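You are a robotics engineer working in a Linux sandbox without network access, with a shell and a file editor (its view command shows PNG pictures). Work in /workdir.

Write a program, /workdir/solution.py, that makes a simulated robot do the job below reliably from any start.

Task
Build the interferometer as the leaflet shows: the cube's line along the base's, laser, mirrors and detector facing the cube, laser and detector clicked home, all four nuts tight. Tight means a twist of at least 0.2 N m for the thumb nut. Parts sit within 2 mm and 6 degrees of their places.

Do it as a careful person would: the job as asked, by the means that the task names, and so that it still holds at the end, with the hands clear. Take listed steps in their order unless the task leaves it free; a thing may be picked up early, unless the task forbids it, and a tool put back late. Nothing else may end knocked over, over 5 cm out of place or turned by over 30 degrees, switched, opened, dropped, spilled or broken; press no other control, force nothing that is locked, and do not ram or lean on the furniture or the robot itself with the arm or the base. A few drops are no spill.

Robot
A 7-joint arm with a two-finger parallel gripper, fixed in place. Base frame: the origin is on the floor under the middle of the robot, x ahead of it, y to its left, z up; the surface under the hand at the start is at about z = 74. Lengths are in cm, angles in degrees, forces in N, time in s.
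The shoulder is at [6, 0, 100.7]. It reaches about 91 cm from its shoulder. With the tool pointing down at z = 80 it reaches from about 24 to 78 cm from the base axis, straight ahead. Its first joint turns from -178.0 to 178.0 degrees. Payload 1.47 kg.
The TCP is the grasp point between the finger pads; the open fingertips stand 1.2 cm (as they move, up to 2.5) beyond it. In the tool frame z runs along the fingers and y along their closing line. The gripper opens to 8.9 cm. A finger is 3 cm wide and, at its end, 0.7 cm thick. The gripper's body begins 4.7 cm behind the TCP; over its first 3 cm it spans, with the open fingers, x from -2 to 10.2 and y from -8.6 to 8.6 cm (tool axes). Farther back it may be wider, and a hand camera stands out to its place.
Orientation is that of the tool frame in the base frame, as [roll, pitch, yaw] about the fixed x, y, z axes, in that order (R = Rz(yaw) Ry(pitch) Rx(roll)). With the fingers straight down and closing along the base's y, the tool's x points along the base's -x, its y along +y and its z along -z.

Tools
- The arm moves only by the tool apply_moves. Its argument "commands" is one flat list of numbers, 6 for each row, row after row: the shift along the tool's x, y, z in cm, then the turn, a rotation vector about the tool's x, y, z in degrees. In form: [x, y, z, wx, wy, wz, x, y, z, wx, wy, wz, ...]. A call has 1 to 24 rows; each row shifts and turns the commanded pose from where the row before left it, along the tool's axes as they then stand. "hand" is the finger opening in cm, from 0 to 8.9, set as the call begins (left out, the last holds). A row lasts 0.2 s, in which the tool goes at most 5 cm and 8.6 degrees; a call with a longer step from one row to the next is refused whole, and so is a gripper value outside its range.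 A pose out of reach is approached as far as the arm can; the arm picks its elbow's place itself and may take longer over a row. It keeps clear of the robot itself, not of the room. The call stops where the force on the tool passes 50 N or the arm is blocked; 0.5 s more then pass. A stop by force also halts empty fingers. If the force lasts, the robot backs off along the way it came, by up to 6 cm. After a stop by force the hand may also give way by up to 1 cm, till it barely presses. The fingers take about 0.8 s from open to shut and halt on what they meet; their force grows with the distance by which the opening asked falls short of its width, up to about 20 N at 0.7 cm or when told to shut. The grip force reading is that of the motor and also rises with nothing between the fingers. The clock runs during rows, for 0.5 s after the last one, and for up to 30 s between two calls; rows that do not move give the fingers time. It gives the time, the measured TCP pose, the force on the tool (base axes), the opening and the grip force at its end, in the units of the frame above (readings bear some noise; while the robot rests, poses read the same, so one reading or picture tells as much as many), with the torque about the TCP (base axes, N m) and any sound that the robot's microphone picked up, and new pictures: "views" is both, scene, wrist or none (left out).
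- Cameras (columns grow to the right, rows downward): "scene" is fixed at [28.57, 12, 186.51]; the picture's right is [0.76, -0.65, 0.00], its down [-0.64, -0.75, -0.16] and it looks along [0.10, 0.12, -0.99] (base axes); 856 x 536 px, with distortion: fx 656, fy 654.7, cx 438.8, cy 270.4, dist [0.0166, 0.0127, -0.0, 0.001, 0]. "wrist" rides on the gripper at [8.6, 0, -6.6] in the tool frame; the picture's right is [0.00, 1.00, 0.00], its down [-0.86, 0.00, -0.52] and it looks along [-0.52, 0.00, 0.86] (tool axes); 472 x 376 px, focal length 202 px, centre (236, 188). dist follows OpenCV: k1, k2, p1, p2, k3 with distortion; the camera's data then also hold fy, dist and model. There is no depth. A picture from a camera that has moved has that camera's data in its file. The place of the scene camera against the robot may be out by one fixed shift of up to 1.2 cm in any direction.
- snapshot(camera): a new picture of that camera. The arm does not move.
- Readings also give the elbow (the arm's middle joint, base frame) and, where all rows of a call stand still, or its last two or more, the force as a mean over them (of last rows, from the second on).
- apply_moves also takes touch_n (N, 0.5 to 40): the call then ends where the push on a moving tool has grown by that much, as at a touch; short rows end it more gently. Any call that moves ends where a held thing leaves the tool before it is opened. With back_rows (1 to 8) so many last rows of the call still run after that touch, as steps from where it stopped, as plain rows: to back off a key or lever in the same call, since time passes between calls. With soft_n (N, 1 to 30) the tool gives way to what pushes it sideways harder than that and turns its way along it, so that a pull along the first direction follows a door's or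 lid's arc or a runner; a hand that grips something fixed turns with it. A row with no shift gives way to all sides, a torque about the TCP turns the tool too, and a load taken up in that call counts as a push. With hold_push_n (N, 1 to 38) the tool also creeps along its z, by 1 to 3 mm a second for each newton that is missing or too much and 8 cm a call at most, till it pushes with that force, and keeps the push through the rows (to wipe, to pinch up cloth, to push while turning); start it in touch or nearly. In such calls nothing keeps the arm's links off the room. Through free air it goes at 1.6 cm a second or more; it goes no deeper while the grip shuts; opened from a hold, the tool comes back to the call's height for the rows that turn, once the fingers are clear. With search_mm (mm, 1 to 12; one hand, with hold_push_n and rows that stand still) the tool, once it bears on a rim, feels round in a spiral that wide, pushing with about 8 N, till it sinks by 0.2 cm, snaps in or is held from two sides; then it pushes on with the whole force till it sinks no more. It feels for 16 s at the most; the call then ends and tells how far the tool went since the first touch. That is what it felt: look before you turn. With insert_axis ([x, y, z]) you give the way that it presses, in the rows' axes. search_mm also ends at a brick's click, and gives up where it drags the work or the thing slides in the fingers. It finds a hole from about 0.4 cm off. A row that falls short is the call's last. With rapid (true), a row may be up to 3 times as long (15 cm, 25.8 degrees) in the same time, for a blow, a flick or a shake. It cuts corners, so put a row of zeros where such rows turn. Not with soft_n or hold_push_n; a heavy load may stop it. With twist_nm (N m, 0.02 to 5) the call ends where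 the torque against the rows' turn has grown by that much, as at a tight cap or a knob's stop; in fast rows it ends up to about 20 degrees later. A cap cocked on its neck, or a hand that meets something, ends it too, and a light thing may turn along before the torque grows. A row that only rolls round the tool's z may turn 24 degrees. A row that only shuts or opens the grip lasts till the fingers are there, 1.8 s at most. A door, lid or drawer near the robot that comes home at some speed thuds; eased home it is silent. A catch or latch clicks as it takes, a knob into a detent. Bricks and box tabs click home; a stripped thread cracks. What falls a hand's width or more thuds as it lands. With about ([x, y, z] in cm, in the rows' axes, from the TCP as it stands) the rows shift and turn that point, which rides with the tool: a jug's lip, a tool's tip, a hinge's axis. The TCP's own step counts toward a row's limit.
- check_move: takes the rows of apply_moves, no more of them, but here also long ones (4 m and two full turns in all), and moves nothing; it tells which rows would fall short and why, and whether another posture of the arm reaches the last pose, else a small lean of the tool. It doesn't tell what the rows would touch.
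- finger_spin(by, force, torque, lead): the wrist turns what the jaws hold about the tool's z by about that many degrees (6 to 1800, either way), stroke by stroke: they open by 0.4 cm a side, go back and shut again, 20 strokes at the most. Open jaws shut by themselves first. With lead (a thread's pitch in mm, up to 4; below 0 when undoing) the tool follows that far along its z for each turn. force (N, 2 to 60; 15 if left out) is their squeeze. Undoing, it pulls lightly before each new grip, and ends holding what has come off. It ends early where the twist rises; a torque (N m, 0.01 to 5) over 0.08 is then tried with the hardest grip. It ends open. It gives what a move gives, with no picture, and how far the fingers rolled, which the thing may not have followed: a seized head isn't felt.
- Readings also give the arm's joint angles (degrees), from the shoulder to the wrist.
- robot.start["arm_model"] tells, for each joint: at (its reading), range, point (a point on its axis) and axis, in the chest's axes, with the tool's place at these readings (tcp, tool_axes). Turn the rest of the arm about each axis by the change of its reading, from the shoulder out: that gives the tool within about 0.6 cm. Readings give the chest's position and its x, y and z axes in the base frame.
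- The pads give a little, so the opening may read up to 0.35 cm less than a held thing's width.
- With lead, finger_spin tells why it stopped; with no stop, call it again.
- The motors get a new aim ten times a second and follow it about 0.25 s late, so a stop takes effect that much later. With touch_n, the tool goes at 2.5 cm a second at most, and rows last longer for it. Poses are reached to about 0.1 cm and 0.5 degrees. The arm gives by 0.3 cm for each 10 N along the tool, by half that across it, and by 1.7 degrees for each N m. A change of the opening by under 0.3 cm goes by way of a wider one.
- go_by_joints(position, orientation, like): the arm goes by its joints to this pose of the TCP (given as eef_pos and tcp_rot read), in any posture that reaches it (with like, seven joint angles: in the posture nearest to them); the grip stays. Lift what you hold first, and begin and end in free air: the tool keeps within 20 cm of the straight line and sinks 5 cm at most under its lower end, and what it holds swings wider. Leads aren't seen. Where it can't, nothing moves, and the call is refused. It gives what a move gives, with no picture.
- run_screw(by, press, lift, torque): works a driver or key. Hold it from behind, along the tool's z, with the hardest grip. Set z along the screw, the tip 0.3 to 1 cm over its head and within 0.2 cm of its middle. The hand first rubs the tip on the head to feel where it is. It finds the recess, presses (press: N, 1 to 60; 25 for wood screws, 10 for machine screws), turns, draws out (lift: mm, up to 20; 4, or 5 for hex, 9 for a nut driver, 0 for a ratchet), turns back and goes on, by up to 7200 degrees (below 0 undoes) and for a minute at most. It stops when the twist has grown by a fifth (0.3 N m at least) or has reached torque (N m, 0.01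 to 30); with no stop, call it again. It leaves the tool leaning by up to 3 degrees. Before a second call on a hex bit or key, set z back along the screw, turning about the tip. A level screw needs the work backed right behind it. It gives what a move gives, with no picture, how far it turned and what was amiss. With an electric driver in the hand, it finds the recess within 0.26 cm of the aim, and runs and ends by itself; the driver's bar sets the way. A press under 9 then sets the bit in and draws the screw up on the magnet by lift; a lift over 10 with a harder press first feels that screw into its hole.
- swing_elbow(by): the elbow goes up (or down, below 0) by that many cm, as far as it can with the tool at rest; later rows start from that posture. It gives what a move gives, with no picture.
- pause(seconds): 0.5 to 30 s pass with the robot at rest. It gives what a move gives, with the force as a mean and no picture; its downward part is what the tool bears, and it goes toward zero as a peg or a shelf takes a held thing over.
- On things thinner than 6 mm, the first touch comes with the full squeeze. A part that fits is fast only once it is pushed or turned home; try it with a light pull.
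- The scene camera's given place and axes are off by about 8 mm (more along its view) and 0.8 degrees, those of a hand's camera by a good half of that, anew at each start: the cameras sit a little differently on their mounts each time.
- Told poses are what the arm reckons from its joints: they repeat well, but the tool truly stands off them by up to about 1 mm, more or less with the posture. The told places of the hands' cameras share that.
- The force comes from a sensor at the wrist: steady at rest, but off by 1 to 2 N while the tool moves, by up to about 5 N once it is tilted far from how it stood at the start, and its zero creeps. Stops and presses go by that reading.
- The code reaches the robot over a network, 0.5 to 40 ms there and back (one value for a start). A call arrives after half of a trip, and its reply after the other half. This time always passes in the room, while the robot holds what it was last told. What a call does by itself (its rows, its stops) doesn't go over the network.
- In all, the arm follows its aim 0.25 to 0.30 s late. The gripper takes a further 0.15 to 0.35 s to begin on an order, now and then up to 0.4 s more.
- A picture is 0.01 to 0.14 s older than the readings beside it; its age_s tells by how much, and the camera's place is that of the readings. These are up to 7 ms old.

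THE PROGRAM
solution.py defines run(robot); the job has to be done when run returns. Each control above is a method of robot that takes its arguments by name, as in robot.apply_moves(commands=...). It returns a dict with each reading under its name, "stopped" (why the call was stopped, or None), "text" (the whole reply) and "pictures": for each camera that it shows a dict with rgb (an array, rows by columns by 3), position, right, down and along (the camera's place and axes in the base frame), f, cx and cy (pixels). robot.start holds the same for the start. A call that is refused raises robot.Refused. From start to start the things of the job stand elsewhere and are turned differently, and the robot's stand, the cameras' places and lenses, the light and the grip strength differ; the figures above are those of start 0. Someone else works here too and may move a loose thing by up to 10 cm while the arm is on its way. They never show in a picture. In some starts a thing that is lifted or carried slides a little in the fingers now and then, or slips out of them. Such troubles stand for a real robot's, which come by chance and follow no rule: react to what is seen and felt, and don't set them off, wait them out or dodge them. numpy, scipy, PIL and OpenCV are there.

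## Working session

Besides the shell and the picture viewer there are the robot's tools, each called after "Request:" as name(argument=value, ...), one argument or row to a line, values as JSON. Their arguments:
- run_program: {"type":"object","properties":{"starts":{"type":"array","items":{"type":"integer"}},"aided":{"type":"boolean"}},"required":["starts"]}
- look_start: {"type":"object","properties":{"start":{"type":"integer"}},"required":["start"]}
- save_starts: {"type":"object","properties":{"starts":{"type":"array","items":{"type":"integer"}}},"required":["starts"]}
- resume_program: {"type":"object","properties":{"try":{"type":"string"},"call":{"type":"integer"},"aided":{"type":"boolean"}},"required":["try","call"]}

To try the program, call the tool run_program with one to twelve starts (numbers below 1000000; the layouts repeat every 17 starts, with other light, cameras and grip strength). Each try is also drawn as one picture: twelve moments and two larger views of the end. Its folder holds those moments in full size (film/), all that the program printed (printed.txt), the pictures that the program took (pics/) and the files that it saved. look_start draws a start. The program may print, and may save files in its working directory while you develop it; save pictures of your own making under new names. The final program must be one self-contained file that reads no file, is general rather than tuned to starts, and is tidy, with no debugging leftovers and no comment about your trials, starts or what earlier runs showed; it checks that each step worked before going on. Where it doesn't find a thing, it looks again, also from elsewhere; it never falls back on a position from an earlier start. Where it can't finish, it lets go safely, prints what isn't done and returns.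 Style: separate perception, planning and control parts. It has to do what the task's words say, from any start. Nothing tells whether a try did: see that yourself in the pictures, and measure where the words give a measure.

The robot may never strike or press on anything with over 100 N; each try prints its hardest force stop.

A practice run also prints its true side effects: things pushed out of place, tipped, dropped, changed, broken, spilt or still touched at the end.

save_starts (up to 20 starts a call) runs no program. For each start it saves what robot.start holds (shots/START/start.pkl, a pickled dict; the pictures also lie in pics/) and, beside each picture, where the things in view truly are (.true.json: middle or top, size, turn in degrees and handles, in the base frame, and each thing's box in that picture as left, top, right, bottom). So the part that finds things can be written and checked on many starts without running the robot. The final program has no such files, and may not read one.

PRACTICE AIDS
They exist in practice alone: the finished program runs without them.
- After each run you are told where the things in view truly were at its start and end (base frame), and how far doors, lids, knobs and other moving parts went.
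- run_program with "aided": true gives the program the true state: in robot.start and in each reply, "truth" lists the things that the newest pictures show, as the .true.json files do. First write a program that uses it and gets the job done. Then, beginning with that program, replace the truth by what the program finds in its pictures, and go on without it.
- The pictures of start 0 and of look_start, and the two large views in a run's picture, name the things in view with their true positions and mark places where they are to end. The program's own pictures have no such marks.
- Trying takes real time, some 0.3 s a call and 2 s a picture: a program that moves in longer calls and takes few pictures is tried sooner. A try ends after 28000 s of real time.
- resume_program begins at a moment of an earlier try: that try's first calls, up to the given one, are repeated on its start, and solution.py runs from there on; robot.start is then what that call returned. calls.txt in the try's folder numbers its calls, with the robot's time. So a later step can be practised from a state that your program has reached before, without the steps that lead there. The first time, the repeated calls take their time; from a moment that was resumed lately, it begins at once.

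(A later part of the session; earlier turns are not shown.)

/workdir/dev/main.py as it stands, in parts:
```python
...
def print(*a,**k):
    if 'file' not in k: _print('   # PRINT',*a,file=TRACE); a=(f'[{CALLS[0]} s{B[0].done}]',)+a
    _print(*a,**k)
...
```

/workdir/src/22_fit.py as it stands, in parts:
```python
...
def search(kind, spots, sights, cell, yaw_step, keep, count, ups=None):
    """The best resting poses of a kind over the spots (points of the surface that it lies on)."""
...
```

```bash
cd /workdir && cat src/50_build.py dev/main.py w/common.py w/tr.sh w/mk.sh w/ed.py
```

```text
class Builder:
    """Carries out the leaflet's steps."""

    CALIBRATION_VIEWS = [(0, 2, 20, -25), (0, 13, 15, 18), (80, 7, 17, 0), (155, 7, 17, 0),
                         (90, 0, 19, -30), (-80, 13, 15, 18), (-155, 7, 17, 0), (-90, 0, 19, -30)]
    SURVEYS = [[(45, 10), (42, -12), (24, -12), (25, 10), (6, -12), (0, 10), (-12, -12), (-25, 10), (-30, -12),
                (-48, -12), (-45, 10)],
               [(52, -14), (50, 6), (36, 22), (33, -3), (33, -18), (15, -18), (14, 6), (-3, -18), (-14, 6),
                (-21, -18), (-39, -18), (-35, 0), (-36, 22), (-52, 4), (-54, -14)]]

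    def __init__(self, robot):
        self.arm = Arm(robot)
        self.world = self.planner = None
        self.held = None            # the transfer under way
        self.unchecked = None       # a thing that was put in its seat but not yet looked at there
        self.done = self.surveys = 0

    # ---- getting about

    def travel(self, goal):
        """Takes the tool, with what it holds, over everything to the pose."""
        arm, held = self.arm, self.held
        solids = hand_solids(arm.width) + [CAMERA_POD]
        if held:
            solids += Thing(held.thing.kind, held.grasp.tool.inv()).solids
        risen, path, sunk = self.planner.route(arm.tool, arm.joints, goal, Boxes(solids), held and held.thing)
        if arm.tool.gap(risen)[0] > 0.2:
            arm.move(risen)
        arm.swing_along(path, sunk)
        if sunk.gap(goal)[0] > 0.2:
            arm.move(goal, 1.5, touch_n=12) if held else arm.move(goal, 1.5)

    def look_from_above(self, eye, heading, lean):
        """A picture from high over everything, from as near that place as the arm reaches; None if it does not."""
        kinematics, R = self.arm.kinematics, hand_down(heading, lean)
        outward = unit((eye - kinematics.shoulder) * (1, 1, 0)) * np.sign(apart(eye, kinematics.shoulder) - 50)
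        for back in range(0, 24, 2):
            tool = Pose(eye - back * outward - R @ CAMERA_SEAT, R)
            q = kinematics.posture(tool)
            if q is not None:
                try:
                    self.travel(tool) if self.world else self.arm.swing_to(tool, q)
                except Trouble as trouble:
                    print(f"Skipping a view: {trouble}.")
                    return None
                return self.arm.look()
        return None

    def look_round(self, point, count=3, distance=5.5, first=0):
        """Close pictures of a point from different sides."""
        tools = self.planner.viewpoints(point, count, distance, first)
        if self.arm.tool.gap(tools[-1])[1] < self.arm.tool.gap(tools[0])[1]:
            tools.reverse()
        views = []
        for tool in tools:
            self.travel(tool)
            if self.arm.width < WIDE_OPEN - 0.4:
                self.arm.set_hand(WIDE_OPEN)
            views.append(self.arm.look())
        return views

    # ---- finding things

    def find_base(self):
        """Finds the base and, from its dots, the camera's true seat and the bench's height."""
        arm = self.arm
        view = View(arm.reply["pictures"]["wrist"], arm.tool, arm.width, arm.optics)
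        for azimuth in (20, -20, 60, -60, 0, 40, -40, None):
            likeness, pose = spot_base(view, NOMINAL_TABLE) if view else (0, None)
            if likeness > 0.45:
                views = [self.look_from_above(pose.p + turn(EZ, heading) @ (back, 0, height), heading, lean)
                         for side, back, height, lean in self.CALIBRATION_VIEWS
                         for heading in [arm.kinematics.azimuth(pose.p) + side]]
                views = [view for view in views if view]
                try:
                    pose = calibrate(views, pose, arm.optics)
                    arm.optics.balance = white_balance(views, pose)
                    self.world = World(pose)
                    self.planner = Planner(arm.kinematics, self.world)
                    track_base(self.world, views)
                    return
                except Trouble as trouble:
                    print(f"Looking further for the base: {trouble}.")
            if azimuth is not None:
                eye = arm.kinematics.shoulder * (1, 1, 0) + turn(EZ, azimuth) @ (55, 0, NOMINAL_TABLE + 38)
                view = self.look_from_above(eye, azimuth, -25)
        raise Trouble("the base was not found")

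    def survey(self):
        """Looks over the whole bench, from other places than the last time, and maps it anew."""
        world = self.world
        eyes = [world.base.pose((x, y, 25 - 3 * (self.surveys % 3))) for x, y in self.SURVEYS[self.surveys % 2]]
        views = [self.look_from_above(eye, self.arm.kinematics.azimuth(eye), -25) for eye in eyes]
        views = [view for view in views if view]
        if not self.surveys:
            world.outline = bench_outline(views, world)
        self.surveys += 1
        map_bench(world, views)

    def check_base(self, views):
        """Makes sure of where the base stands, with further pictures from above if these do not show it."""
        world = self.world
        if not track_base(world, views):
            eyes = [world.base.pose((x, y, 27)) for x, y in ((-9, -9), (0, 2), (9, -9))]
            views = [self.look_from_above(eye, self.arm.kinematics.azimuth(eye), -25) for eye in eyes]
            views = [view for view in views if view]
            if not views or not (track_base(world, views) or find_moved_base(world, views)):
                raise Trouble("the base was not recognised")

    def inspect(self, lead):
        """Looks closely at the place of a lead; returns the thing of that kind which is there, if any."""
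        world, kind = self.world, lead.kind
        if kind in (WALL, LID):
            match = refit(lead, self.look_round(lead.pose.p, 3, 14 if kind is WALL else 9), world, 1.0)
            debug("large", kind.name, lead.pose.local(match.pose.p), f"q{match.quality:.2f} e{match.edges:.2f}")
            if match.quality > 0.25 and match.edges > 0.25:
                lead.pose = match.pose
                return lead
            world.things.remove(lead)
            return None
        point = np.r_[lead.pose.p[:2], world.support(lead.pose.p) + 1.3]
        try:
            identify(world, self.look_round(point), point, 6.5, exact=True)
        except Trouble:
            world.forget(lead)
            raise
        near = [thing for thing in world.loose(kind) if apart(thing.pose.p, point) < 3]
        return max(near, key=lambda thing: thing.weight, default=None)

    def search_round(self, point):
        """A wider look round a place where a thing was lost."""
        point = np.r_[point[:2], self.world.table + 1.3]
        identify(self.world, self.look_round(point, 3, 14), point, 14)

    def locate(self, kind, seat):
        """A thing of that kind, just seen from close by."""
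        world = self.world
        for _ in range(3):
            for _ in range(8):
                leads = world.ranked(kind, (world.base.pose @ seat).p)
                if not leads:
                    break
                believed = leads[0] in world.things
                thing = self.inspect(leads[0])
                if thing:
                    return thing
                if believed and kind in SMALL_KINDS:
                    self.search_round(leads[0].pose.p)
            print(f"The {kind.name} is not where it was thought to be; looking over the bench again.")
            self.survey()
        raise Lost(f"the {kind.name} was not found")

    # ---- handling things

    def back_off(self, distance=Planner.APPROACH):
        """Draws the fingers back along their length, slowly at first."""
        start = self.arm.aim
        self.arm.move(start.shifted(-start.R[:, 2] * distance / 2), 0.5)
        self.arm.move(start.shifted(-start.R[:, 2] * distance))

    def pick(self, transfer):
        """Takes hold of the thing, after a last look that it still lies there."""
        arm, world, thing, grasp = self.arm, self.world, transfer.thing, transfer.grasp
        tool = thing.pose @ grasp.tool
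        self.travel(tool.shifted(-tool.R[:, 2] * Planner.APPROACH))
        match = refit(thing, [arm.look()], world)
        debug("last look", match.pose.p - thing.pose.p, f"{match.pose.gap(thing.pose)[1]:.1f} q{match.quality:.2f} e{match.edges:.2f}")
        if match.edges < 0.2 or match.quality + match.edges < 0.4 or match.pose.gap(thing.pose)[0] > 0.35:
            raise Trouble(f"the {thing.kind.name} is no longer where it was")
        arm.set_hand(grasp.opening)
        if arm.glide(tool, 0.5, touch_n=5):
            world.bumps += [solid.placed(arm.tool) for solid in fingertip_shadows(grasp.opening)]
            self.back_off()
            raise Trouble(f"the fingers met something on their way to the {thing.kind.name}")
        arm.set_hand(0)
        debug("closed", arm.width, grasp.width, arm.reply["finger_force"], arm.reply["ft_force"])
        if abs(arm.width + 0.05 - grasp.width) > min(0.35, grasp.width / 2):
            arm.set_hand(grasp.opening)
            self.back_off()
            raise Trouble(f"the fingers did not close on the {thing.kind.name} as they should")
        world.bumps, self.held = [], transfer
        transfer.seen = find_in_hand(thing, grasp.tool.inv(), arm.look(), world)[0]

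    def lift(self, height=2.5):
        """Lifts the held thing straight up, gently in case it is caught."""
        self.arm.move(self.arm.aim.raised(height), 0.5, touch_n=7)

    def holding(self):
        """Whether the fingers still have the thing between them."""
        return self.held is not None and self.arm.width > 0.4 * self.held.grasp.width

    def check_grip(self):
        """Makes sure that the thing sits in the fingers as it was taken, and returns the picture of it."""
        held, view = self.held, self.arm.look()
        kind = held.thing.kind
        held.thing.pose = view.tool @ held.grasp.tool.inv()
        if not self.holding():
            raise Trouble(f"the {kind.name} has slipped out")
        seen, edges = find_in_hand(held.thing, held.seen, view, self.world)
        debug("shift", f"{seen_shift(kind, held.seen, seen):.2f} e{edges:.2f}")
        if kind in (WALL, LID) and edges > 0.25:
            held.grasp, held.seen = replace(held.grasp, tool=seen.inv()), seen
        elif seen_shift(kind, held.seen, seen) > 0.25 or edges < 0.2:
            raise Trouble(f"the {kind.name} has slid in the fingers")
        return view

    def let_go(self):
        """Opens a little and draws the fingers back."""
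        arm, held = self.arm, self.held
        held.thing.pose, self.held = arm.tool @ held.grasp.tool.inv(), None
        arm.set_hand(held.grasp.width + 0.7)
        arm.aim = arm.tool
        self.back_off()

    def put_down(self):
        """Sets the held thing down on the bench, by touch."""
        arm, held = self.arm, self.held
        self.lift()
        self.travel(held.goal.raised(3) @ held.grasp.tool)
        if not arm.glide(held.goal.raised(0.8) @ held.grasp.tool, 0.4, touch_n=3):
            arm.glide(held.goal.raised(-1) @ held.grasp.tool, 0.1, touch_n=3)
        debug("put down", (arm.tool @ held.grasp.tool.inv()).p - held.goal.p, arm.reply["ft_force"], arm.reply["stopped"])
        if not self.holding():
            raise Trouble(f"the {held.thing.kind.name} has slipped out")
        self.let_go()

    def aim(self, seat, height):
        """Holds the thing that high over its seat, by what the camera shows; returns the tool's pose when it is home."""
        arm, held, world = self.arm, self.held, self.world

        def home():
            goal = min(twins(held.thing.kind, world.base.pose @ seat), key=lambda twin: twin.gap(held.goal)[1])
            return goal @ held.grasp.tool

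        arm.move(home().raised(height), 0.8, touch_n=8)
        if not track_base(world, [self.check_grip()]):
            raise Trouble("the base is not where it was")
        arm.move(home().raised(height), 0.8)
        return home()

    def lower_home(self, home, slack):
        """Goes down by touch, feeling for the way in where the thing catches; tells whether it got home."""
        arm = self.arm
        for tries in range(3):
            if tries:
                arm.press(8, 3)
                debug("searched", arm.tool.p - home.p)
            if arm.tool.p[2] - home.p[2] > (0.05 if tries else -1):
                arm.glide(arm.aim.raised(home.p[2] - arm.aim.p[2] - 0.25), 0.1, touch_n=4)
            debug("lowered", arm.tool.p - home.p, arm.reply["ft_force"])
            if not self.holding():
                raise Trouble(f"the {self.held.thing.kind.name} has slipped out")
            if arm.tool.p[2] - home.p[2] < slack:
                return True
        return False

    def click_home(self, clicks):
        """Pushes till the catch is heard to take; failing that, tries it with a light pull."""
        arm = self.arm
        for force in (10, 16, 24):
            if arm.clicks == clicks:
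                arm.press(force)
        if arm.clicks == clicks and not arm.glide(arm.tool.raised(0.4), 0.1, touch_n=2.5):
            raise Trouble(f"the {self.held.thing.kind.name} did not click home")

    def tighten(self, home):
        """Sets the held nut on its thread and runs it down till it is tight."""
        arm = self.arm
        arm.glide(home.raised(-0.25), 0.1, touch_n=3)
        debug("nut lowered", arm.tool.p - home.p)
        if arm.tool.p[2] - home.p[2] > ENTRY_HEIGHTS[NUT] - 0.25:
            arm.press(5, 3)
            debug("nut searched", arm.tool.p - home.p)
        stopped = None
        for _ in range(6):
            if self.holding() and not stopped and arm.tool.p[2] > home.p[2] - 0.25:
                stopped = arm.screw_down(NUT_TORQUE, NUT_PITCH)
                debug("spun", arm.tool.p - home.p, stopped)
        if not (stopped and "twist" in stopped):
            raise Trouble(f"the nut did not come tight: {stopped or 'it turns freely'}")

    def bring_over(self, seat):
        """Carries the held thing to just over its seat; returns the tool's pose when it is home."""
        held = self.held
        kind = held.thing.kind
        entry = ENTRY_HEIGHTS.get(kind, RIM)
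        clear = max(entry + 1.5, STUD_TOP - PLATE_TOP + 0.8 if kind is WALL else 3.6 * (kind not in ENTRY_HEIGHTS))
        self.lift()
        self.travel(held.goal.raised(clear) @ held.grasp.tool)
        self.aim(seat, clear)
        return self.aim(seat, entry + 0.5)

    def insert(self, seat):
        """Brings the held thing home in its seat and lets go."""
        held, clicks = self.held, self.arm.clicks
        kind = held.thing.kind
        home = held.goal @ held.grasp.tool if held.in_place else self.bring_over(seat)
        if kind is NUT:
            self.tighten(home)
        elif not self.lower_home(home, 0.2):
            raise Trouble(f"the {kind.name} did not go into its place")
        if kind in (LASER, DETECTOR):
            self.click_home(clicks)
< truncated lines 306-328 >
...ing = held.thing
        thing.pose = arm.tool @ held.grasp.tool.inv()
        if not self.holding():
            self.held = None
            thing.pose = level(np.r_[thing.pose.p[:2], world.support(thing.pose.p, thing) + thing.kind.rest_height(np.eye(3))],
                               thing.pose.yaw)
            thing.weight = np.inf
            arm.move(arm.tool.raised(max(world.table + 13 - arm.tool.p[2], 1)), 1.0)
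            return
        low = world.table + 7 - min(solid.corners[:, 2].min() for solid in thing.solids)
        if low > 0 and arm.glide(arm.tool.raised(low), 0.3, touch_n=7):
            if self.holding():
                arm.glide(arm.tool.raised(-3), 0.1, touch_n=3)
                self.let_go()
            raise Trouble(f"the {thing.kind.name} could not be lifted")
        held.goal = self.planner.parking(held)
        self.put_down()
        self.check_base(self.look_round(world.base.pose.p, 1, 12))

    def install(self, step):
        """Carries out one of the leaflet's steps, and makes sure of it."""
        kind, seat = STEPS[step]
        for _ in range(12):
            try:
                self.recover()
                if not self.unchecked:
                    transfer = self.planner.next_transfer(self.locate(kind, seat), seat)
                    debug("plan", transfer.thing.kind.name, transfer.final, f"lean {180 - (transfer.thing.pose @ transfer.grasp.tool).tilt:.0f}",
                          f"t{transfer.origin.tilt:.0f} w{transfer.grasp.width:.1f}/{transfer.grasp.opening:.1f} m{transfer.grasp.merit:.2f}", transfer.grasp.tool.p)
                    self.pick(transfer)
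                    self.insert(seat) if transfer.final else self.put_down()
                if self.unchecked:
                    seated, self.unchecked = self.is_seated(self.unchecked, seat), None
                    if seated:
                        return
                    print(f"The {kind.name} does not sit right; taking it up again.")
            except Trouble as trouble:
                print(f"Trying again: {trouble}.")
        raise Lost(f"the {kind.name} could not be built in")

    def build(self):
        if not self.world:
            self.find_base()
            self.survey()
        while self.done < len(STEPS):
            self.install(self.done)
            self.done += 1

    def stand_clear(self):
        """Sets down what is still held and raises the hand well over the bench."""
        arm = self.arm
        for _ in range(3):
            try:
                self.recover()
                if self.world:
                    arm.move(self.planner.above(arm.tool, 26, arm.joints, None)[0] or arm.tool.raised(5))
                return
            except Trouble as trouble:
                print(f"While standing clear: {trouble}.")

# ---- development harness
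import pickle, time, traceback, sys, base64, os
np.set_printoptions(precision=2, suppress=True, linewidth=200)
KINDS={k.name:k for k in (*SMALL_KINDS,WALL,LID,BOARD,TRAY,LEAFLET,BASE)}
LOG=[]; CALLS=[0]; STATES={}; B=[None]; T0=time.time()
TRACE=open('trace.txt','w')
def debug(*a):
    print('   #',*a,file=TRACE)
    if str(a[0]).startswith(('==== end','!')): _print(f'[{CALLS[0]}]',*a)
_print=print
def print(*a,**k):
    if 'file' not in k: _print('   # PRINT',*a,file=TRACE); a=(f'[{CALLS[0]} s{B[0].done}]',)+a
    _print(*a,**k)
def pack(b):
    w=b.world; t=lambda x:(x.kind.name,x.pose.p,x.pose.R,x.built_in,x.weight)
    return dict(things=[t(x) for x in w.things],leads=[t(x) for x in w.leads],outline=w.outline,table=w.table,corr=(b.arm.optics.correction.p,b.arm.optics.correction.R),bal=b.arm.optics.balance,
      done=b.done,surveys=b.surveys,held=b.held and (w.things.index(b.held.thing) if b.held.thing in w.things else None,b.held.grasp.tool.p,b.held.grasp.tool.R,b.held.grasp.width))
def unpack_world(d):
    t=lambda x:Thing(KINDS[x[0]],Pose(x[1],x[2]),x[3],x[4]); th=[t(x) for x in d['things']]
    w=World(th[0].pose); w.things=th; w.base=th[0]; w.leads=[t(x) for x in d['leads']]; w.outline=d['outline']; w.table=d['table']
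    w.base.pose=level(w.base.pose.p,w.base.pose.yaw)
    for x in th:
        if x.built_in:
            g=min((w.base.pose@s for k,s in STEPS if k is x.kind),key=lambda g:apart(g.p,x.pose.p)); x.pose=min(twins(x.kind,g),key=lambda t:t.gap(x.pose)[1])
    return w
def run(robot):
    if RESUME:
        d=pickle.loads(base64.b64decode(RESUME)); robot.start.setdefault('arm_model',d['arm_model']); robot.start.setdefault('chest position',d['chest']); CALLS[0]=d['call']
    b=B[0]=Builder(robot); extra=dict(arm_model=robot.start['arm_model'],chest=robot.start['chest position'])
    if RESUME:
        b.world=unpack_world(d); b.planner=Planner(b.arm.kinematics,b.world); b.arm.optics.correction=Pose(*d['corr']); b.arm.optics.balance=d['bal']; b.done=d.get('done',len(d.get('seated',()))); b.surveys=d['surveys']
    call0,look0,inst0=Arm.call,Arm.look,Builder.install
    def call(s,c,**k):
        r=call0(s,c,**k); CALLS[0]+=1; f=sys._getframe(1); names=[]
        while f and len(names)<3 and f.f_code.co_name!='inst': names.append(f.f_code.co_name); f=f.f_back
        q=s.reply; e=s.aim.inv()@s.tool; kk={a:x for a,x in k.items() if a not in('commands','position','orientation','like')}
        extra_text=' | '.join(l for l in q['text'].split('\n') if not l.startswith(('t:','eef_pos','tcp_rot','ft_force','wrist_t','width','finger_f','joint','elbow','chest','mean force','pic','wrist')) and l.strip())
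        print(CALLS[0],round(q['t']),'<'.join(names),kk or '',len(k.get('commands',()))//6,q['eef_pos'],'e',(s.tool.p-s.aim.p).round(2).tolist(),Rotation.from_matrix(e.R).as_rotvec(degrees=True).round(1).tolist(),'F',q.get('mean force',q['ft_force']),q['wrist_torque'],'w',q['width'],extra_text[:400],file=TRACE); return r
    def look(s):
        v=look0(s); f=sys._getframe(1); pic={k:x for k,x in s.reply['pictures']['wrist'].items() if k!='rgb'}
        LOG.append(dict(call=CALLS[0],tag=f.f_code.co_name+'<'+f.f_back.f_code.co_name,pic=pic,png=cv2.imencode('.png',v.rgb)[1],tool=(v.tool.p,v.tool.R),width=v.width,state=b.world and pack(b))); return v
    def inst(s,step):
        STATES[step]=dict(pack(s),call=CALLS[0],**extra); debug('==== step',step,STEPS[step][0].name,'t',round(s.arm.reply['t']),'real',round(time.time()-T0))
        if step>=STOP: raise Lost('stop')
        return inst0(s,step)
    Arm.call,Arm.look,Builder.install=call,look,inst
    try: EXPERIMENT(b) if EXPERIMENT else b.build()
    except Lost as e: print('LOST',e)
    except Exception: print(traceback.format_exc()[-300:]); print(traceback.format_exc(),file=TRACE)
    try: b.stand_clear()
    except Exception: print(traceback.format_exc()[-300:])
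    debug('==== end t',round(b.arm.reply['t']),'real',round(time.time()-T0))
    pickle.dump(dict(log=LOG,states=STATES),open('log.pkl','wb')); TRACE.close()
import pickle,time,sys
sys.path.insert(0,'/workdir/w')
from mont import montage
np.set_printoptions(precision=2,suppress=True,linewidth=170)
def load(s):
    d=pickle.load(open(f'/workdir/data/s{s}.pkl','rb')); o=Optics(Pose(*d['corr'])); V={}
    for l in d['log']: V.setdefault(l['tag'],[]).append(View(l['pic'],Pose(*l['tool']),l['width'],o))
    return V,Pose(*d['base']),o,d
TRUTH=pickle.load(open('/workdir/data/truth.pkl','rb'))
NAMES={'beam splitter cube':CUBE,'aperture slide':APERTURE,'lens slide':LENS,'mirror mount':MIRROR,'wave plate slide':WAVE_PLATE,'filter slide':FILTER,'drying cartridge':CARTRIDGE,'housing wall':WALL,'clear lid':LID,'corner sleeve':SLEEVE,'laser module':LASER,'detector module':DETECTOR,'thumb nut':NUT}
def truth_pose(e):
    k=NAMES[e['name']]; c=np.array(e['centre'],float)-[0,0,0.05]; y=e['yaw'] or 0
    if k is MIRROR: P=level(c,y+180); P.p+=0.2*P.R[:,0]
    elif k is DETECTOR: P=level(c,y+90); P.p-=0.1*P.R[:,0]
    elif k is LID: P=level(c,y); P.p[2]=e['foot_top_z'][0]+0.2
    else: P=level(c,y)
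    return k,P
def mosaic(views,b,x0,x1,y0,y1,z,cell):
    x,y=np.meshgrid(np.arange(x0,x1,cell),np.arange(y1,y0,-cell)); g=b(np.dstack([x,y,np.full(x.shape,z)]))
    tot=np.zeros(x.shape+(3,)); w=np.zeros(x.shape)+1e-12
    for v in views:
        k=v.sample((v.hand_depth>99).astype(np.float32),g)*(np.sum((g-v.camera.p)**2,2)/600)**-8
        tot+=k[...,None]*v.sample(v.tone,g); w+=k
    return np.clip(tot/w[...,None],0,255).astype(np.uint8)
KINDS={k.name:k for k in (CUBE,MIRROR,DETECTOR,LASER,CARTRIDGE,LENS,APERTURE,FILTER,WAVE_PLATE,SLEEVE,NUT,WALL,LID,BOARD,TRAY,LEAFLET)}
def load_world(s):
    V,b,o,d=load(s); o.balance=white_balance(V['base'],b); W=World(b); W.outline,th=pickle.load(open(f'/workdir/data/big{s}.pkl','rb'))
    W.things+=[Thing(KINDS[n],Pose(p,R)) for n,p,R in th]
    return V,W
def draw(im,v,shape,P,col=(0,255,0),sc=1,off=(0,0)):
    e=shape.edges@P.R.T; pts=e[:,0]+P.p; f=np.einsum('nkj,nj->nk',e[:,2:],unit(v.camera.p-pts))
    ok=np.where(shape.smooth,f[:,0]*f[:,1]<0,f.max(1)>0.05)
    for u,w in (v.project(pts[ok])-off+0.5)*sc-0.5:
        if 0<=u<im.shape[1]-1 and 0<=w<im.shape[0]-1: im[int(w+.5),int(u+.5)]=col
def crop(v,p,r,size=160,things=()):
    c=v.project(p); rad=r*v.f/v.camera.local(p)[2]; sc=size/(2*rad); off=c-rad
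    M=np.array([[sc,0,(0.5-off[0])*sc-0.5],[0,sc,(0.5-off[1])*sc-0.5]])
    im=np.clip(cv2.warpAffine(v.tone,M,(size,size),flags=cv2.INTER_CUBIC),0,255).astype(np.uint8)
    for sh,P,col in things: draw(im,v,sh,P,col,sc,off)
    return im
def fit_params(make,x0,inst,slack=None,reaches=(3,2,1.5,1.2,1.2),faint=7):
    """make(x)->Shape; inst=[[pose,[(view,depth)]]]. Gauss-Newton on the edge offsets, poses eliminated."""
    x=np.array(x0,float)+0.00137; n=len(x)
    for reach in reaches:
        sh=make(x); D=[]
        for k in range(n):
            for eps in (1e-4,-1e-4):
                s2=make(x+eps*np.eye(n)[k])
                if len(s2.edges)==len(sh.edges): D.append((s2.edges[:,0]-sh.edges[:,0])/eps); break
        D=np.array(D); from scipy.spatial import cKDTree; tree=cKDTree(sh.edges[:,0]); H=np.eye(n)*4; g=np.zeros(n); res=[]
        for it in inst:
            if slack is not None: it[0]=fit_edges(sh,it[0],it[1],slack,reaches=(reach,),faint=faint)[0]
            P=it[0]; J=[];O=[];Wt=[]
            for v,dep in it[1]:
                pts,ac,of,st=match_edges(v,sh,P,reach,dep)
                if not len(pts): continue
                idx=tree.query(P.local(pts))[1]; c=v.camera; lo=c.local(pts)
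                sl=np.c_[ac,-(ac*lo[:,:2]).sum(1)/lo[:,2]]*v.f/lo[:,2:]@c.R.T
                J.append(np.c_[np.einsum('knj,nj->nk',D[:,idx]@P.R.T,sl),sl,np.cross(pts-P.p,sl)]); O.append(of); Wt.append(np.clip((st/faint-0.5)/1.5,0,1)/(1+(of/(0.4*reach))**2))
            if not J: continue
            J=np.vstack(J);O=np.concatenate(O);Wt=np.concatenate(Wt); A=J.T*Wt@J; bb=J.T*Wt@O; res.append(O[Wt>0.2])
            if slack is None: H+=A[:n,:n]; g+=bb[:n]
            else:
                Ci=np.linalg.inv(A[n:,n:]+np.diag(1/np.r_[slack[:3],np.radians(slack[3:])]**2)); H+=A[:n,:n]-A[:n,n:]@Ci@A[n:,:n]; g+=bb[:n]-A[:n,n:]@Ci@bb[n:]
        x+=np.linalg.solve(H,g)
    r=np.concatenate(res); print('  x',x.round(3).tolist(),'n',len(r),'mad %.2f'%np.median(abs(r))); return x
def hd(views): return [(v,v.hand_depth) for v in views]
def load_close(s):
    L=pickle.load(open(f'/workdir/runs/005_start{s}/shots.pkl','rb')); o=Optics(); G=[]
    for p in L:
        v=View(p,Pose(p['tcp'],p['R']),p['width'],o)
        if not G or G[-1][0]!=p['tag'] or (len(G[-1][1])==4 and p['tag']!='base'): G.append((p['tag'],[]))
        G[-1][1].append(v)
    V,W=load_world(s); b=calibrate(G[0][1],W.base.pose,o); o.balance=white_balance(G[0][1],b); W.move_base(b)
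    return G[1:],W
def truth_world(s):
    V,W=load_world(s); views=V['survey']+V['close']+V['base'][:2]
    try: W.things+=[Thing(KINDS[n],Pose(p,R)) for n,p,R in pickle.load(open(f'data/things{s}.pkl','rb'))]
    except FileNotFoundError:
        S=[Sight(v,W) for v in views]; n=len(W.things)
        for e in TRUTH[s]:
            k,P=truth_pose(e)
            if k is WALL: continue
            if e['tilt']>3:
                M=examine(k,P.p,best_sights(S,P.p,3),W); P=min(M,key=lambda m:abs(m.pose.tilt-e['tilt'])//15).pose
                P.p[2]=e['foot_top_z'][0]-0.06+k.rest_height(P.R)
            W.things.append(Thing(k,P))
        for nm,p,R in pickle.load(open(f'data/small{s}.pkl','rb')):
            if nm=='nut' and all(np.linalg.norm(t.pose.p-p)>1.5 for t in W.things): W.things.append(Thing(NUT,level([p[0],p[1],W.support(p)+0.7])))
        pickle.dump([(t.kind.name,t.pose.p,t.pose.R) for t in W.things[n:]],open(f'data/things{s}.pkl','wb'))
    return W
VERBOSE=[False]
def debug(*a):
    if VERBOSE[0]: print(*a)
# usage: from w/mk.sh scripts: L=load_log(dir) ; v=view_of(entry)
def load_log(d):
    return pickle.load(open(f'/workdir/runs/{d}/log.pkl','rb'))['log']
def world_of(e):
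    d=e['state']; K=dict(KINDS,base=BASE); t=lambda x:Thing(K[x[0]],Pose(x[1],x[2]),x[3],x[4]); th=[t(x) for x in d['things']]
    w=World(th[0].pose); w.things=th; w.base=th[0]; w.leads=[t(x) for x in d['leads']]; w.outline=d['outline']; w.table=d['table']; return w
def view_of(e,st=None):
    d=st or e['state']; o=Optics(Pose(*d['corr']),d['bal']) if d else Optics()
    v=View(dict(e['pic'],rgb=cv2.imdecode(e['png'],1)),Pose(*e['tool']),e['width'],o); v.call=e['call']; v.tag=e['tag']; return v
def sheet(ims,cols,path='/workdir/w/m.png'):
    h,w=ims[0].shape[:2]; out=np.zeros((-(-len(ims)//cols)*h,cols*w,3),np.uint8)
    for k,im in enumerate(ims): out[k//cols*h:k//cols*h+h,k%cols*w:k%cols*w+w]=im
    cv2.imwrite(path,out[...,::-1])
def label(im,t):
    im=np.ascontiguousarray(im); cv2.putText(im,str(t),(2,11),cv2.FONT_HERSHEY_SIMPLEX,0.4,(255,255,0),1); return im
def kin_of(run):
    d=pickle.load(open(f'/workdir/runs/{run}/log.pkl','rb'))['states'][0]
    return Kinematics({'arm_model':d['arm_model'],'chest position':d['chest']})
#!/bin/bash
# w/tr.sh run from to [width] : trace between call numbers, without swings and looks
awk -v a=$2 -v b=$3 '/^[0-9]+ /{n=$1} n>=a&&n<=b' /workdir/runs/$1/trace.txt | grep -v 'swing_to\|look<look_round\|move<travel' | sed "s/stopped in row \([0-9]*\): the force on the tool changed.*/TOUCH\1/; s/, 'insert_axis': \[[^]]*\]//; s/; the commanded pose is now the measured one/ ANCHOR/; s/-0\.0\([],]\)/0\1/g; s/ 0\.0\([],]\)/ 0\1/g; s/, /,/g" | cut -c1-${4:-230}
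#!/bin/bash
export OMP_NUM_THREADS=1 OPENBLAS_NUM_THREADS=1; cd /workdir; cat src/*.py w/common.py $1 > w/t_$$.py; shift; python3 w/t_$$.py "$@"; rm w/t_$$.py
def sub(path, old, new, count=1):
    path='/workdir/'+path
    s=open(path).read()
    assert old in s, (path, old[:70])
    open(path,'w').write(s.replace(old,new,count))
def cut(path, a, b, new):
    """replace from marker a up to (not including) marker b (None = end)"""
    path='/workdir/'+path
    s=open(path).read(); i=s.index(a); j=s.index(b,i) if b else len(s)
    open(path,'w').write(s[:i]+new+s[j:])
```

```bash
cd /workdir && sed -n 300,334p src/50_build.py; cat w/t_plan.py; ls runs; ls runs/013*; cp -r src w/src_v1
```

```text
        if kind is NUT:
            self.tighten(home)
        elif not self.lower_home(home, 0.2):
            raise Trouble(f"the {kind.name} did not go into its place")
        if kind in (LASER, DETECTOR):
            self.click_home(clicks)
        self.unchecked = held.thing
        self.let_go()

    def is_seated(self, thing, seat):
        """Looks whether a thing sits in its seat, from more sides before it says no."""
        world, views = self.world, []
        for first in (0, 120):
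            views += self.look_round((world.base.pose @ seat).p, 2, 5.5 if thing.kind in SMALL_KINDS else 12, first)
            self.check_base(views)
            goal = min(twins(thing.kind, world.base.pose @ seat), key=lambda twin: twin.gap(thing.pose)[1])
            if in_seat(thing, goal, views, world):
                thing.pose, thing.built_in = goal, True
                return True
        return False

    def recover(self):
        """After a mishap: sets down what is still held, or notes where it fell."""
        arm, world, held = self.arm, self.world, self.held
        if not held:
            return
        arm.set_hand(0)
        arm.aim = arm.tool
        thing = held.thing
        thing.pose = arm.tool @ held.grasp.tool.inv()
        if not self.holding():
            self.held = None
            thing.pose = level(np.r_[thing.pose.p[:2], world.support(thing.pose.p, thing) + thing.kind.rest_height(np.eye(3))],
                               thing.pose.yaw)
            thing.weight = np.inf
for s in map(int,sys.argv[1:]):
    W=truth_world(s); P=Planner(Kinematics(load(s)[3]['start']),W); out=[]; t0=time.time()
    for kind,seat in STEPS:
        for it in range(4):
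            if not W.loose(kind): out.append('NONE '+kind.name); break
            th=min(W.loose(kind),key=lambda t:t.pose.tilt) if it==0 else th; t=time.time()
            try: tr=P.next_transfer(th,seat)
            except Trouble as e: out.append('FAIL '+kind.name+str(W.base.pose.local(th.pose.p).round(0))); W.things.remove(th); break
            tool=tr.thing.pose@tr.grasp.tool; ln=180-tool.tilt; ar=obstacles(W,tr.thing); g=P.room(tr.grasp,tr.thing.pose,ar)[ar.top>tr.thing.pose.p[2]-tr.thing.kind.rest_height(tr.thing.pose.R)+0.25].min()
            if not tr.final or ln>20 or g<0.3 or tr.grasp.merit<0.3 or time.time()-t>5: out.append(f'{tr.thing.kind.name[:4]} {tr.thing.pose.tilt:.0f}>{tr.goal.tilt:.0f} l{ln:.0f} m{tr.grasp.merit:.1f} {time.time()-t:.0f}s')
            tr.thing.pose=tr.goal
            if tr.final: th.built_in=True; break
        else: out.append('LOOP '+kind.name)
    print(s,round(time.time()-t0),' | '.join(out),flush=True)
002_start1
003_start0
004_start0
005_start0
005_start1
006_start0
006_start1
006_start10
006_start11
006_start2
006_start3
006_start4
006_start5
006_start6
006_start7
006_start8
006_start9
007_start12
007_start13
007_start14
007_start15
007_start16
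008_start1
009_start1
010_start1
011_start1
012_start1
013_start17
013_start20
013_start21
013_start22
013_start23
013_start24
014_start17
runs/013_start17:
calls.txt
film
film.png
log.pkl
pics
printed.txt
solution.py
trace.txt

runs/013_start20:
calls.txt
film
film.png
log.pkl
pics
printed.txt
solution.py
trace.txt

runs/013_start21:
calls.txt
film
film.png
log.pkl
pics
printed.txt
solution.py
trace.txt

runs/013_start22:
calls.txt
film
film.png
log.pkl
pics
printed.txt
solution.py
trace.txt

runs/013_start23:
calls.txt
film
film.png
log.pkl
pics
printed.txt
solution.py
trace.txt

runs/013_start24:
calls.txt
film
film.png
log.pkl
pics
printed.txt
solution.py
trace.txt
```

```bash
cd /workdir && for s in 17 20 21 22 23 24; do echo "== $s"; grep PRINT runs/013_start$s/trace.txt | cut -c1-260 | uniq -c | head -24; grep '==== ' runs/013_start$s/trace.txt | tail -2; done
```

```text
== 17
      3    # PRINT Trying again: go_by_joints was refused: it found no way there; nothing moved.
      1    # PRINT Trying again: the mirror is no longer where it was.
     10    # PRINT Trying again: go_by_joints was refused: it found no way there; nothing moved.
      1    # PRINT LOST the cartridge could not be built in
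      3    # PRINT While standing clear: go_by_joints was refused: it found no way there; nothing moved.
   # ==== step 7 cartridge t 777 real 503
   # ==== end t 945 real 644
== 20
      3    # PRINT The cartridge is not where it was thought to be; looking over the bench again.
      1    # PRINT LOST the cartridge was not found
   # ==== step 7 cartridge t 449 real 344
   # ==== end t 896 real 613
== 21
      1    # PRINT Trying again: a swing ended early: the held thing left the tool; the commanded pose is now the measured one.
      1    # PRINT Trying again: the mirror did not go into its place.
     12    # PRINT Trying again: no way to take hold of the cartridge.
      1    # PRINT LOST the cartridge could not be built in
   # ==== step 7 cartridge t 657 real 473
   # ==== end t 1029 real 910
== 22
      2    # PRINT Trying again: go_by_joints was refused: it found no way there; nothing moved.
      1    # PRINT Trying again: a swing ended early: the held thing left the tool; the commanded pose is now the measured one.
      1    # PRINT Trying again: go_by_joints was refused: it found no way there; nothing moved.
      1    # PRINT Trying again: a swing ended early: the held thing left the tool; the commanded pose is now the measured one.
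      2    # PRINT Trying again: a move ended early: it fell short.
      1    # PRINT Trying again: the wall did not go into its place.
      1    # PRINT Trying again: a swing ended early: the held thing left the tool; the commanded pose is now the measured one.
      1    # PRINT The wall is not where it was thought to be; looking over the bench again.
      4    # PRINT Trying again: go_by_joints was refused: it found no way there; nothing moved.
      8    # PRINT Trying again: a move ended early: it fell short.
      1    # PRINT LOST the nut could not be built in
      3    # PRINT While standing clear: a move ended early: it fell short.
   # ==== step 18 nut t 2115 real 1886
   # ==== end t 2182 real 1948
== 23
     10    # PRINT Trying again: no way to take hold of the cartridge.
      1    # PRINT LOST the cartridge could not be built in
   # ==== step 7 cartridge t 516 real 385
   # ==== end t 912 real 802
== 24
      2    # PRINT Trying again: a move ended early: it fell short.
      1    # PRINT LOST the nut could not be built in
   # ==== step 17 nut t 1269 real 997
   # ==== end t 1794 real 1498
```

```bash
cd /workdir && cat > w/an1.py <<'E'
import re,sys,numpy as np
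np.set_printoptions(precision=2,suppress=True)
for s in (17,20,21,22,23,24):
    print('==',s); out=[]
    for l in open(f'runs/013_start{s}/trace.txt'):
        if '==== step' in l: 
            if out: print(' '.join(out)[:250])
            out=[l.split()[3],l.split()[4][:4]]
        m=re.search(r'# (lowered|searched|nut lowered|nut searched) \[([^]]*)\](?: \[([^]]*)\])?',l)
        if m:
            v=[float(x) for x in m.group(2).split()]
            out.append(m.group(1).replace('nut ','')[0]+'(%.2f %.2f %.2f)'%tuple(v)+(' F'+m.group(3).replace(' ','') if m.group(3) else ''))
    print(' '.join(out)[:250])
E
python3 w/an1.py | sed 's/0\./\./g' | grep -v '^[0-9]* [a-z]* l([^)]*) F[^ ]*$' 
```

```text
== 17
7 cart
== 20
3 dete l(.01 .00 .42) F-.8,-.1,.6 s(-.03 -.04 .07) l(-.03 -.04 .07) F-.2,.3,.5
4 lase l(.01 -.01 .38) F-.2,.3,-.6 s(.00 .01 .07) l(.00 .01 .07) F.2,.2,.6
7 cart
== 21
2 mirr l(.02 -.01 .28) F.1,-.1,.5 s(-.06 -.01 .30) l(-.06 -.01 .30) F.5,-.2,.7 s(-.15 -.02 .30) l(-.15 -.01 .30) F.3,-.2,.6 l(.05 .01 .06) F.4,-.3,.7
6 aper l(.02 -.04 .55) F.0,.0,.5 s(-.05 .16 .04) l(-.05 .16 .04) F.0,.0,.8
7 cart
== 22
4 lase l(.03 .02 .42) F.1,.2,.5 s(-.10 .06 -.05) l(-.10 .06 -.05) F.4,.4,.4
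5 lens l(-.01 .02 .34) F.1,-.4,.4 s(-.02 .06 -.05) l(-.02 .06 -.05) F-.4,-.8,1.1
7 cart l(.02 .00 .32) F-.4,-.8,.2 s(-.15 -.10 -.01) l(-.15 -.10 -.01) F.3,-.2,.2
9 wave l(-.02 -.01 .38) F-.4,-.5,-.2 s(-.16 -.11 -.01) l(-.16 -.11 -.01) F.4,-.4,.5
14 wall l(-.01 -.01 .38) F.2,-.6,-.8 s(-.00 -.04 .36) l(.02 -.04 .35) F-.3,.2,-1.2 s(-.01 -.16 .30) l(-.02 -.16 .31) F1.4,.3,-1.9 l(-.00 -.03 .02) F.0,-.2,-1.4
16 nut l(-.03 -.04 .63)
17 nut l(.00 .00 1.18) s(-.23 .35 .68)
18 nut
== 23
4 lase l(-.01 .00 .38) F-.6,.4,.1 s(-.02 .03 .02) l(-.02 .03 .02) F.0,.4,.2
7 cart
== 24
3 dete l(.00 -.04 .40) F-.6,-.3,.3 s(-.08 -.03 .01) l(-.08 -.03 .01) F.1,.3,.1
11 slee l(.01 -.00 5.04) F-.3,.4,-.4 s(-.10 -.07 .02) l(-.10 -.07 .02) F.3,.5,.4
16 nut l(-.01 .00 .59)
17 nut
```

```bash
cd /workdir && python3 w/an1.py | sed 's/0\./\./g' | awk '/==/{printf "\n%s: ",$2} NF==6{printf "%s z%s F%s | ",$1,$5,$6}' | sed 's/)//g; s/FF/F/g'; echo; grep -n '==== step 14' -A75 runs/013_start22/trace.txt | grep -v 'swing_to\|look<look_round\|move<travel' | cut -c1-210 | sed 's/, /,/g' | head -60
```

```text
17: 0 z.03 F1.4,-.8,1.2 | 1 z-.05 F1.2,-.6,1.6 | 2 z-.03 F.3,-.6,1.0 | 3 z.01 F.7,-.2,-1.8 | 4 z-.01 F1.7,.6,-1.6 | 5 z-.01 F.2,-.8,1.4 | 6 z-.06 F.2,-.7,1.0 | 
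20: 0 z-.01 F.1,.0,.3 | 1 z.03 F.1,-.9,.7 | 2 z-.04 F-.4,.0,.4 | 5 z.01 F.0,.1,.5 | 6 z-.02 F.2,-.1,.7 | 
21: 0 z.02 F.1,-.2,.4 | 1 z.03 F.3,-.3,.5 | 3 z.02 F.2,.1,.1 | 4 z.17 F-.1,-.1,.8 | 5 z-.04 F.2,.9,.6 | 
22: 0 z.07 F-.1,.2,.6 | 1 z.04 F.3,.3,.3 | 2 z.02 F.3,1.0,.8 | 3 z.03 F.9,.8,-1.7 | 6 z.17 F-.6,.4,-.4 | 8 z-.07 F-.4,-.5,.6 | 10 z.04 F.2,-.7,.5 | 11 z-.00 F.5,-.6,.4 | 12 z-.02 F.4,-.6,.4 | 13 z.06 F.3,-.4,.3 | 15 z.13 F.8,-.9,-1.7 | 
23: 0 z.06 F.0,.1,.4 | 1 z.05 F.3,-.7,.5 | 2 z.02 F.0,-.2,.4 | 3 z.09 F.9,.1,-1.9 | 5 z-.02 F.0,.1,.5 | 6 z.03 F-.1,.0,.8 | 
24: 0 z.03 F.1,.3,.2 | 1 z.03 F-.2,.4,.4 | 2 z.05 F.3,.5,.7 | 4 z.17 F-.2,-.1,.8 | 5 z.05 F.2,.2,.5 | 6 z-.03 F-.2,.0,.7 | 7 z.00 F-.5,.0,.6 | 8 z.02 F-.1,.0,.4 | 9 z.07 F-.2,.1,.5 | 10 z-.00 F.2,.0,.2 | 12 z.08 F-.4,.5,.2 | 13 z.06 F-.9,.2,.1 | 14 z-.17 F-1.8,.3,.6 | 15 z.05 F-.7,.0,-2.1 | 
1119:   # ==== step 14 wall t 1366 real 983
1126-   # large wall [-0.01 -0.01  0.01] q0.61 e0.59
1127-   # plan wall True lean 0 t0 w0.4/1.4 m1.03 [ 0.5  -7.7   2.11]
1131-   # PRINT Trying again: a move ended early: it fell short.
1138-   # large wall [0.03 0.05 0.01] q0.56 e0.62
1139-   # plan wall True lean 12 t0 w0.4/1.4 m0.91 [0.29 7.7  2.06]
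1141-808 1400 look<look<pick {'views': 'wrist'} 1 [26.76,57.5,81.65] e [0.0,-0.03,-0.02] [-0.0,0.0,0.0] F [0.28,-0.41,0.46] [0.07,0.04,0.01] w 8.76 
1142-   # last look [ 0.08 -0.1   0.01] 0.2 q0.69 e0.36
1143-809 1402 set_hand<pick<install {'hand': 1.4} 1 [26.77,57.5,81.65] e [0.01,-0.03,-0.02] [-0.0,-0.1,0.0] F [0.3,-0.41,0.39] [0.04,0.05,0.02] w 1.41 
1144-810 1404 glide<pick<install {'touch_n': 5} 8 [26.23,58.21,77.81] e [-0.01,0.03,0.05] [-0.0,0.0,0.0] F [0.3,-0.4,0.5] [0.06,0.05,0.02] w 1.41 
1145-811 1406 set_hand<pick<install {'hand': 0.0} 1 [26.2,58.21,77.8] e [-0.04,0.03,0.04] [0.0,-0.1,-0.2] F [0.06,-0.38,0.45] [0.07,0.0,0.09] w 0.32 
1146-   # closed 0.32 0.4 25.6 [-0.3,-0.4,0.5]
1147-812 1406 look<look<pick {'views': 'wrist'} 1 [26.23,58.18,77.8] e [-0.01,-0.0,0.04] [0.0,-0.0,-0.1] F [-0.34,-0.3,0.95] [0.2,0.05,0.19] w 0.32 
1148-   # hand ['[-0.17  0.01 -0.14] [-0.1   0.11  0.38] 0.66','[-0.19 -0.02 -0.12] [0.54 3.72 0.75] 0.40']
1149-813 1408 glide<move<lift {'touch_n': 7} 5 [26.23,58.19,80.22] e [-0.01,0.01,-0.04] [-0.0,-0.1,0.0] F [0.2,-0.6,-1.5] [-0.01,0.16,0.01] w 0.32 
1153-817 1414 glide<move<aim {'touch_n': 8} 1 [41.17,27.67,85.13] e [-0.01,0.09,-0.02] [-0.1,0.1,-0.1] F [0.32,-0.45,-1.6] [-0.05,0.18,0.03] w 0.32 
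1154-818 1414 look<look<check_grip {'views': 'wrist'} 1 [41.17,27.67,85.13] e [-0.01,0.09,-0.02] [-0.1,0.1,-0.1] F [0.28,-0.48,-1.6] [-0.05,0.17,0.03] w 0.32 
1155-   # hand ['[-0.05  0.    0.09] [ 0.05 -0.26  0.21] 0.70','[-0.05  0.01  0.25] [-0.1   2.78  0.12] 0.48']
1156-   # shift 0.11 e0.70
1157-   # base [0.16 0.18 0.  ] 0.16 e0.72
1158-819 1415 glide<move<aim  1 [41.28,27.67,85.18] e [-0.03,0.01,0.04] [0.2,-0.1,0.3] F [0.3,-0.4,-1.5] [-0.04,0.15,0.01] w 0.32 
1159-820 1418 glide<move<aim {'touch_n': 8} 7 [41.28,27.65,80.07] e [-0.03,-0.01,0.03] [0.2,-0.1,0.3] F [0.3,-0.5,-1.5] [-0.03,0.15,0.02] w 0.32 
1160-821 1419 look<look<check_grip {'views': 'wrist'} 1 [41.29,27.66,80.1] e [-0.02,-0.0,0.06] [0.2,-0.1,0.3] F [0.25,-0.44,-1.56] [-0.02,0.16,0.01] w 0.32 
1161-   # hand ['[-0.07 -0.01 -0.02] [-0.04  0.81 -0.06] 0.52','[-0.8  -0.02  0.22] [0.25 3.07 0.01] 0.60']
1162-   # shift 0.12 e0.52
1163-   # base [ 0.01 -0.04  0.  ] -0.03 e0.57
1164-822 1420 glide<move<aim  1 [41.12,27.77,80.11] e [-0.09,0.05,0.07] [-0.2,-0.0,0.1] F [0.2,-0.7,-1.6] [0.01,0.15,0.01] w 0.32 
1165-823 1422 glide<lower_home<insert {'touch_n': 4} 12 [41.2,27.71,79.52] e [-0.01,-0.01,0.63] [-0.1,0.1,0.1] F [0.2,-0.6,-0.8] [0.03,0.11,0.03] w 0.32 stopped in row 10: the force on the tool change
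1166-   # lowered [-0.01 -0.01  0.38] [0.2,-0.6,-0.8]
1167-824 1429 press<lower_home<insert {'hold_push_n': 8,'insert_axis': [-0.19765734037912616,-0.0017108950873397366,0.9802696815837214],'search_mm': 3} 3 [41.22,27.65,79.47] e [0.01,-0.07,-0.05] [-0.5,
1168-825 1430 glide<press<lower_home {'touch_n': 0.5} 3 [41.21,27.68,79.5] e [-0.01,0.03,0.33] [-0.0,-0.1,0.1] F [-0.2,0.0,-1.3] [0.01,0.14,0.09] w 0.32 stopped in row 2: the force on the tool changed
1169-   # searched [-0.   -0.04  0.36]
1170-826 1431 glide<lower_home<insert {'touch_n': 4} 7 [41.23,27.68,79.49] e [0.01,0.03,0.6] [0.0,0.0,0.0] F [-0.3,0.2,-1.2] [-0.01,0.18,0.14] w 0.32 stopped in row 3: the force on the tool changed by
1171-   # lowered [ 0.02 -0.04  0.35] [-0.3,0.2,-1.2]
1172-827 1439 press<lower_home<insert {'hold_push_n': 8,'insert_axis': [-0.2010779211459647,-0.00854829818895722,0.979537950375426],'search_mm': 3} 3 [41.2,27.56,79.44] e [-0.02,-0.09,-0.05] [-0.5,-0.1
1173-828 1440 glide<press<lower_home {'touch_n': 0.5} 3 [41.2,27.56,79.44] e [0.0,0.0,0.3] [0.0,0.0,0.0] F [0.3,0.0,0.5] [-0.1,0.09,0.05] w 0.32 stopped in row 2: the force on the tool changed by as m
1174-   # searched [-0.01 -0.16  0.3 ]
1175-829 1441 glide<lower_home<insert {'touch_n': 4} 6 [41.19,27.56,79.45] e [-0.01,0.0,0.56] [0.0,0.0,0.0] F [1.4,0.3,-1.9] [0.02,0.14,0.12] w 0.32 stopped in row 4: the force on the tool changed by 
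1176-   # lowered [-0.02 -0.16  0.31] [1.4,0.3,-1.9]
1177-   # PRINT Trying again: the wall did not go into its place.
1178-830 1442 set_hand<recover<install {'hand': 0.0} 1 [41.19,27.57,79.47] e [-0.01,0.01,0.02] [0.0,0.0,0.0] F [1.24,0.18,-1.77] [0.0,0.17,0.1] w 0.32 
1179-831 1446 glide<recover<install {'touch_n': 7} 18 [41.27,27.54,84.77] e [0.08,-0.03,-0.0] [-0.0,-0.0,0.2] F [0.2,-0.6,-1.7] [-0.01,0.14,0.01] w 0.32 
1180-832 1448 glide<move<lift {'touch_n': 7} 5 [41.15,27.54,87.24] e [-0.04,-0.03,-0.03] [-0.0,-0.0,0.2] F [0.2,-0.6,-1.6] [-0.01,0.16,0.01] w 0.32 
1183-835 1455 glide<put_down<recover {'touch_n': 3} 6 [25.61,71.76,78.53] e [-0.02,0.05,-0.01] [-0.0,-0.2,0.2] F [0.1,-0.8,-1.4] [0.17,0.16,0.03] w 0.32 
1184-836 1458 glide<put_down<recover {'touch_n': 3} 18 [25.67,71.79,78.02] e [0.04,0.08,1.28] [-0.2,-0.1,0.2] F [-0.1,-0.6,-0.7] [0.16,0.04,0.04] w 0.32 stopped in row 9: the force on the tool changed
1185-   # put down [0.03 0.04 0.31] [-0.1,-0.6,-0.7] stopped in row 9: the force on the tool changed by as much as was asked; the commanded pose now lies on the row's line,as far along as the tool got
1186-837 1459 set_hand<let_go<put_down {'hand': 1.1} 1 [25.67,71.79,78.04] e [0.04,0.08,0.02] [-0.2,-0.1,0.2] F [-0.01,-0.76,0.13] [0.13,0.04,0.04] w 1.08 
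1187-838 1460 glide<move<back_off  4 [25.51,71.42,80.03] e [-0.02,-0.01,0.03] [0.0,0.0,0.0] F [0.1,-0.7,0.2] [0.11,0.03,0.03] w 1.08 
1188-839 1462 glide<move<back_off  1 [25.37,71.02,81.86] e [-0.01,-0.05,-0.1] [0.0,0.0,0.0] F [0.2,-0.6,0.3] [0.09,0.03,0.03] w 1.08 
1190-841 1466 set_hand<look_round<recover {'hand': 8.8} 1 [47.12,32.72,87.65] e [0.01,-0.0,-0.04] [-0.1,0.2,-0.1] F [0.16,-0.79,0.26] [0.16,0.03,0.01] w 8.8 
1192-   # base [-0.07  0.03 -0.  ] -0.09 e0.74
```

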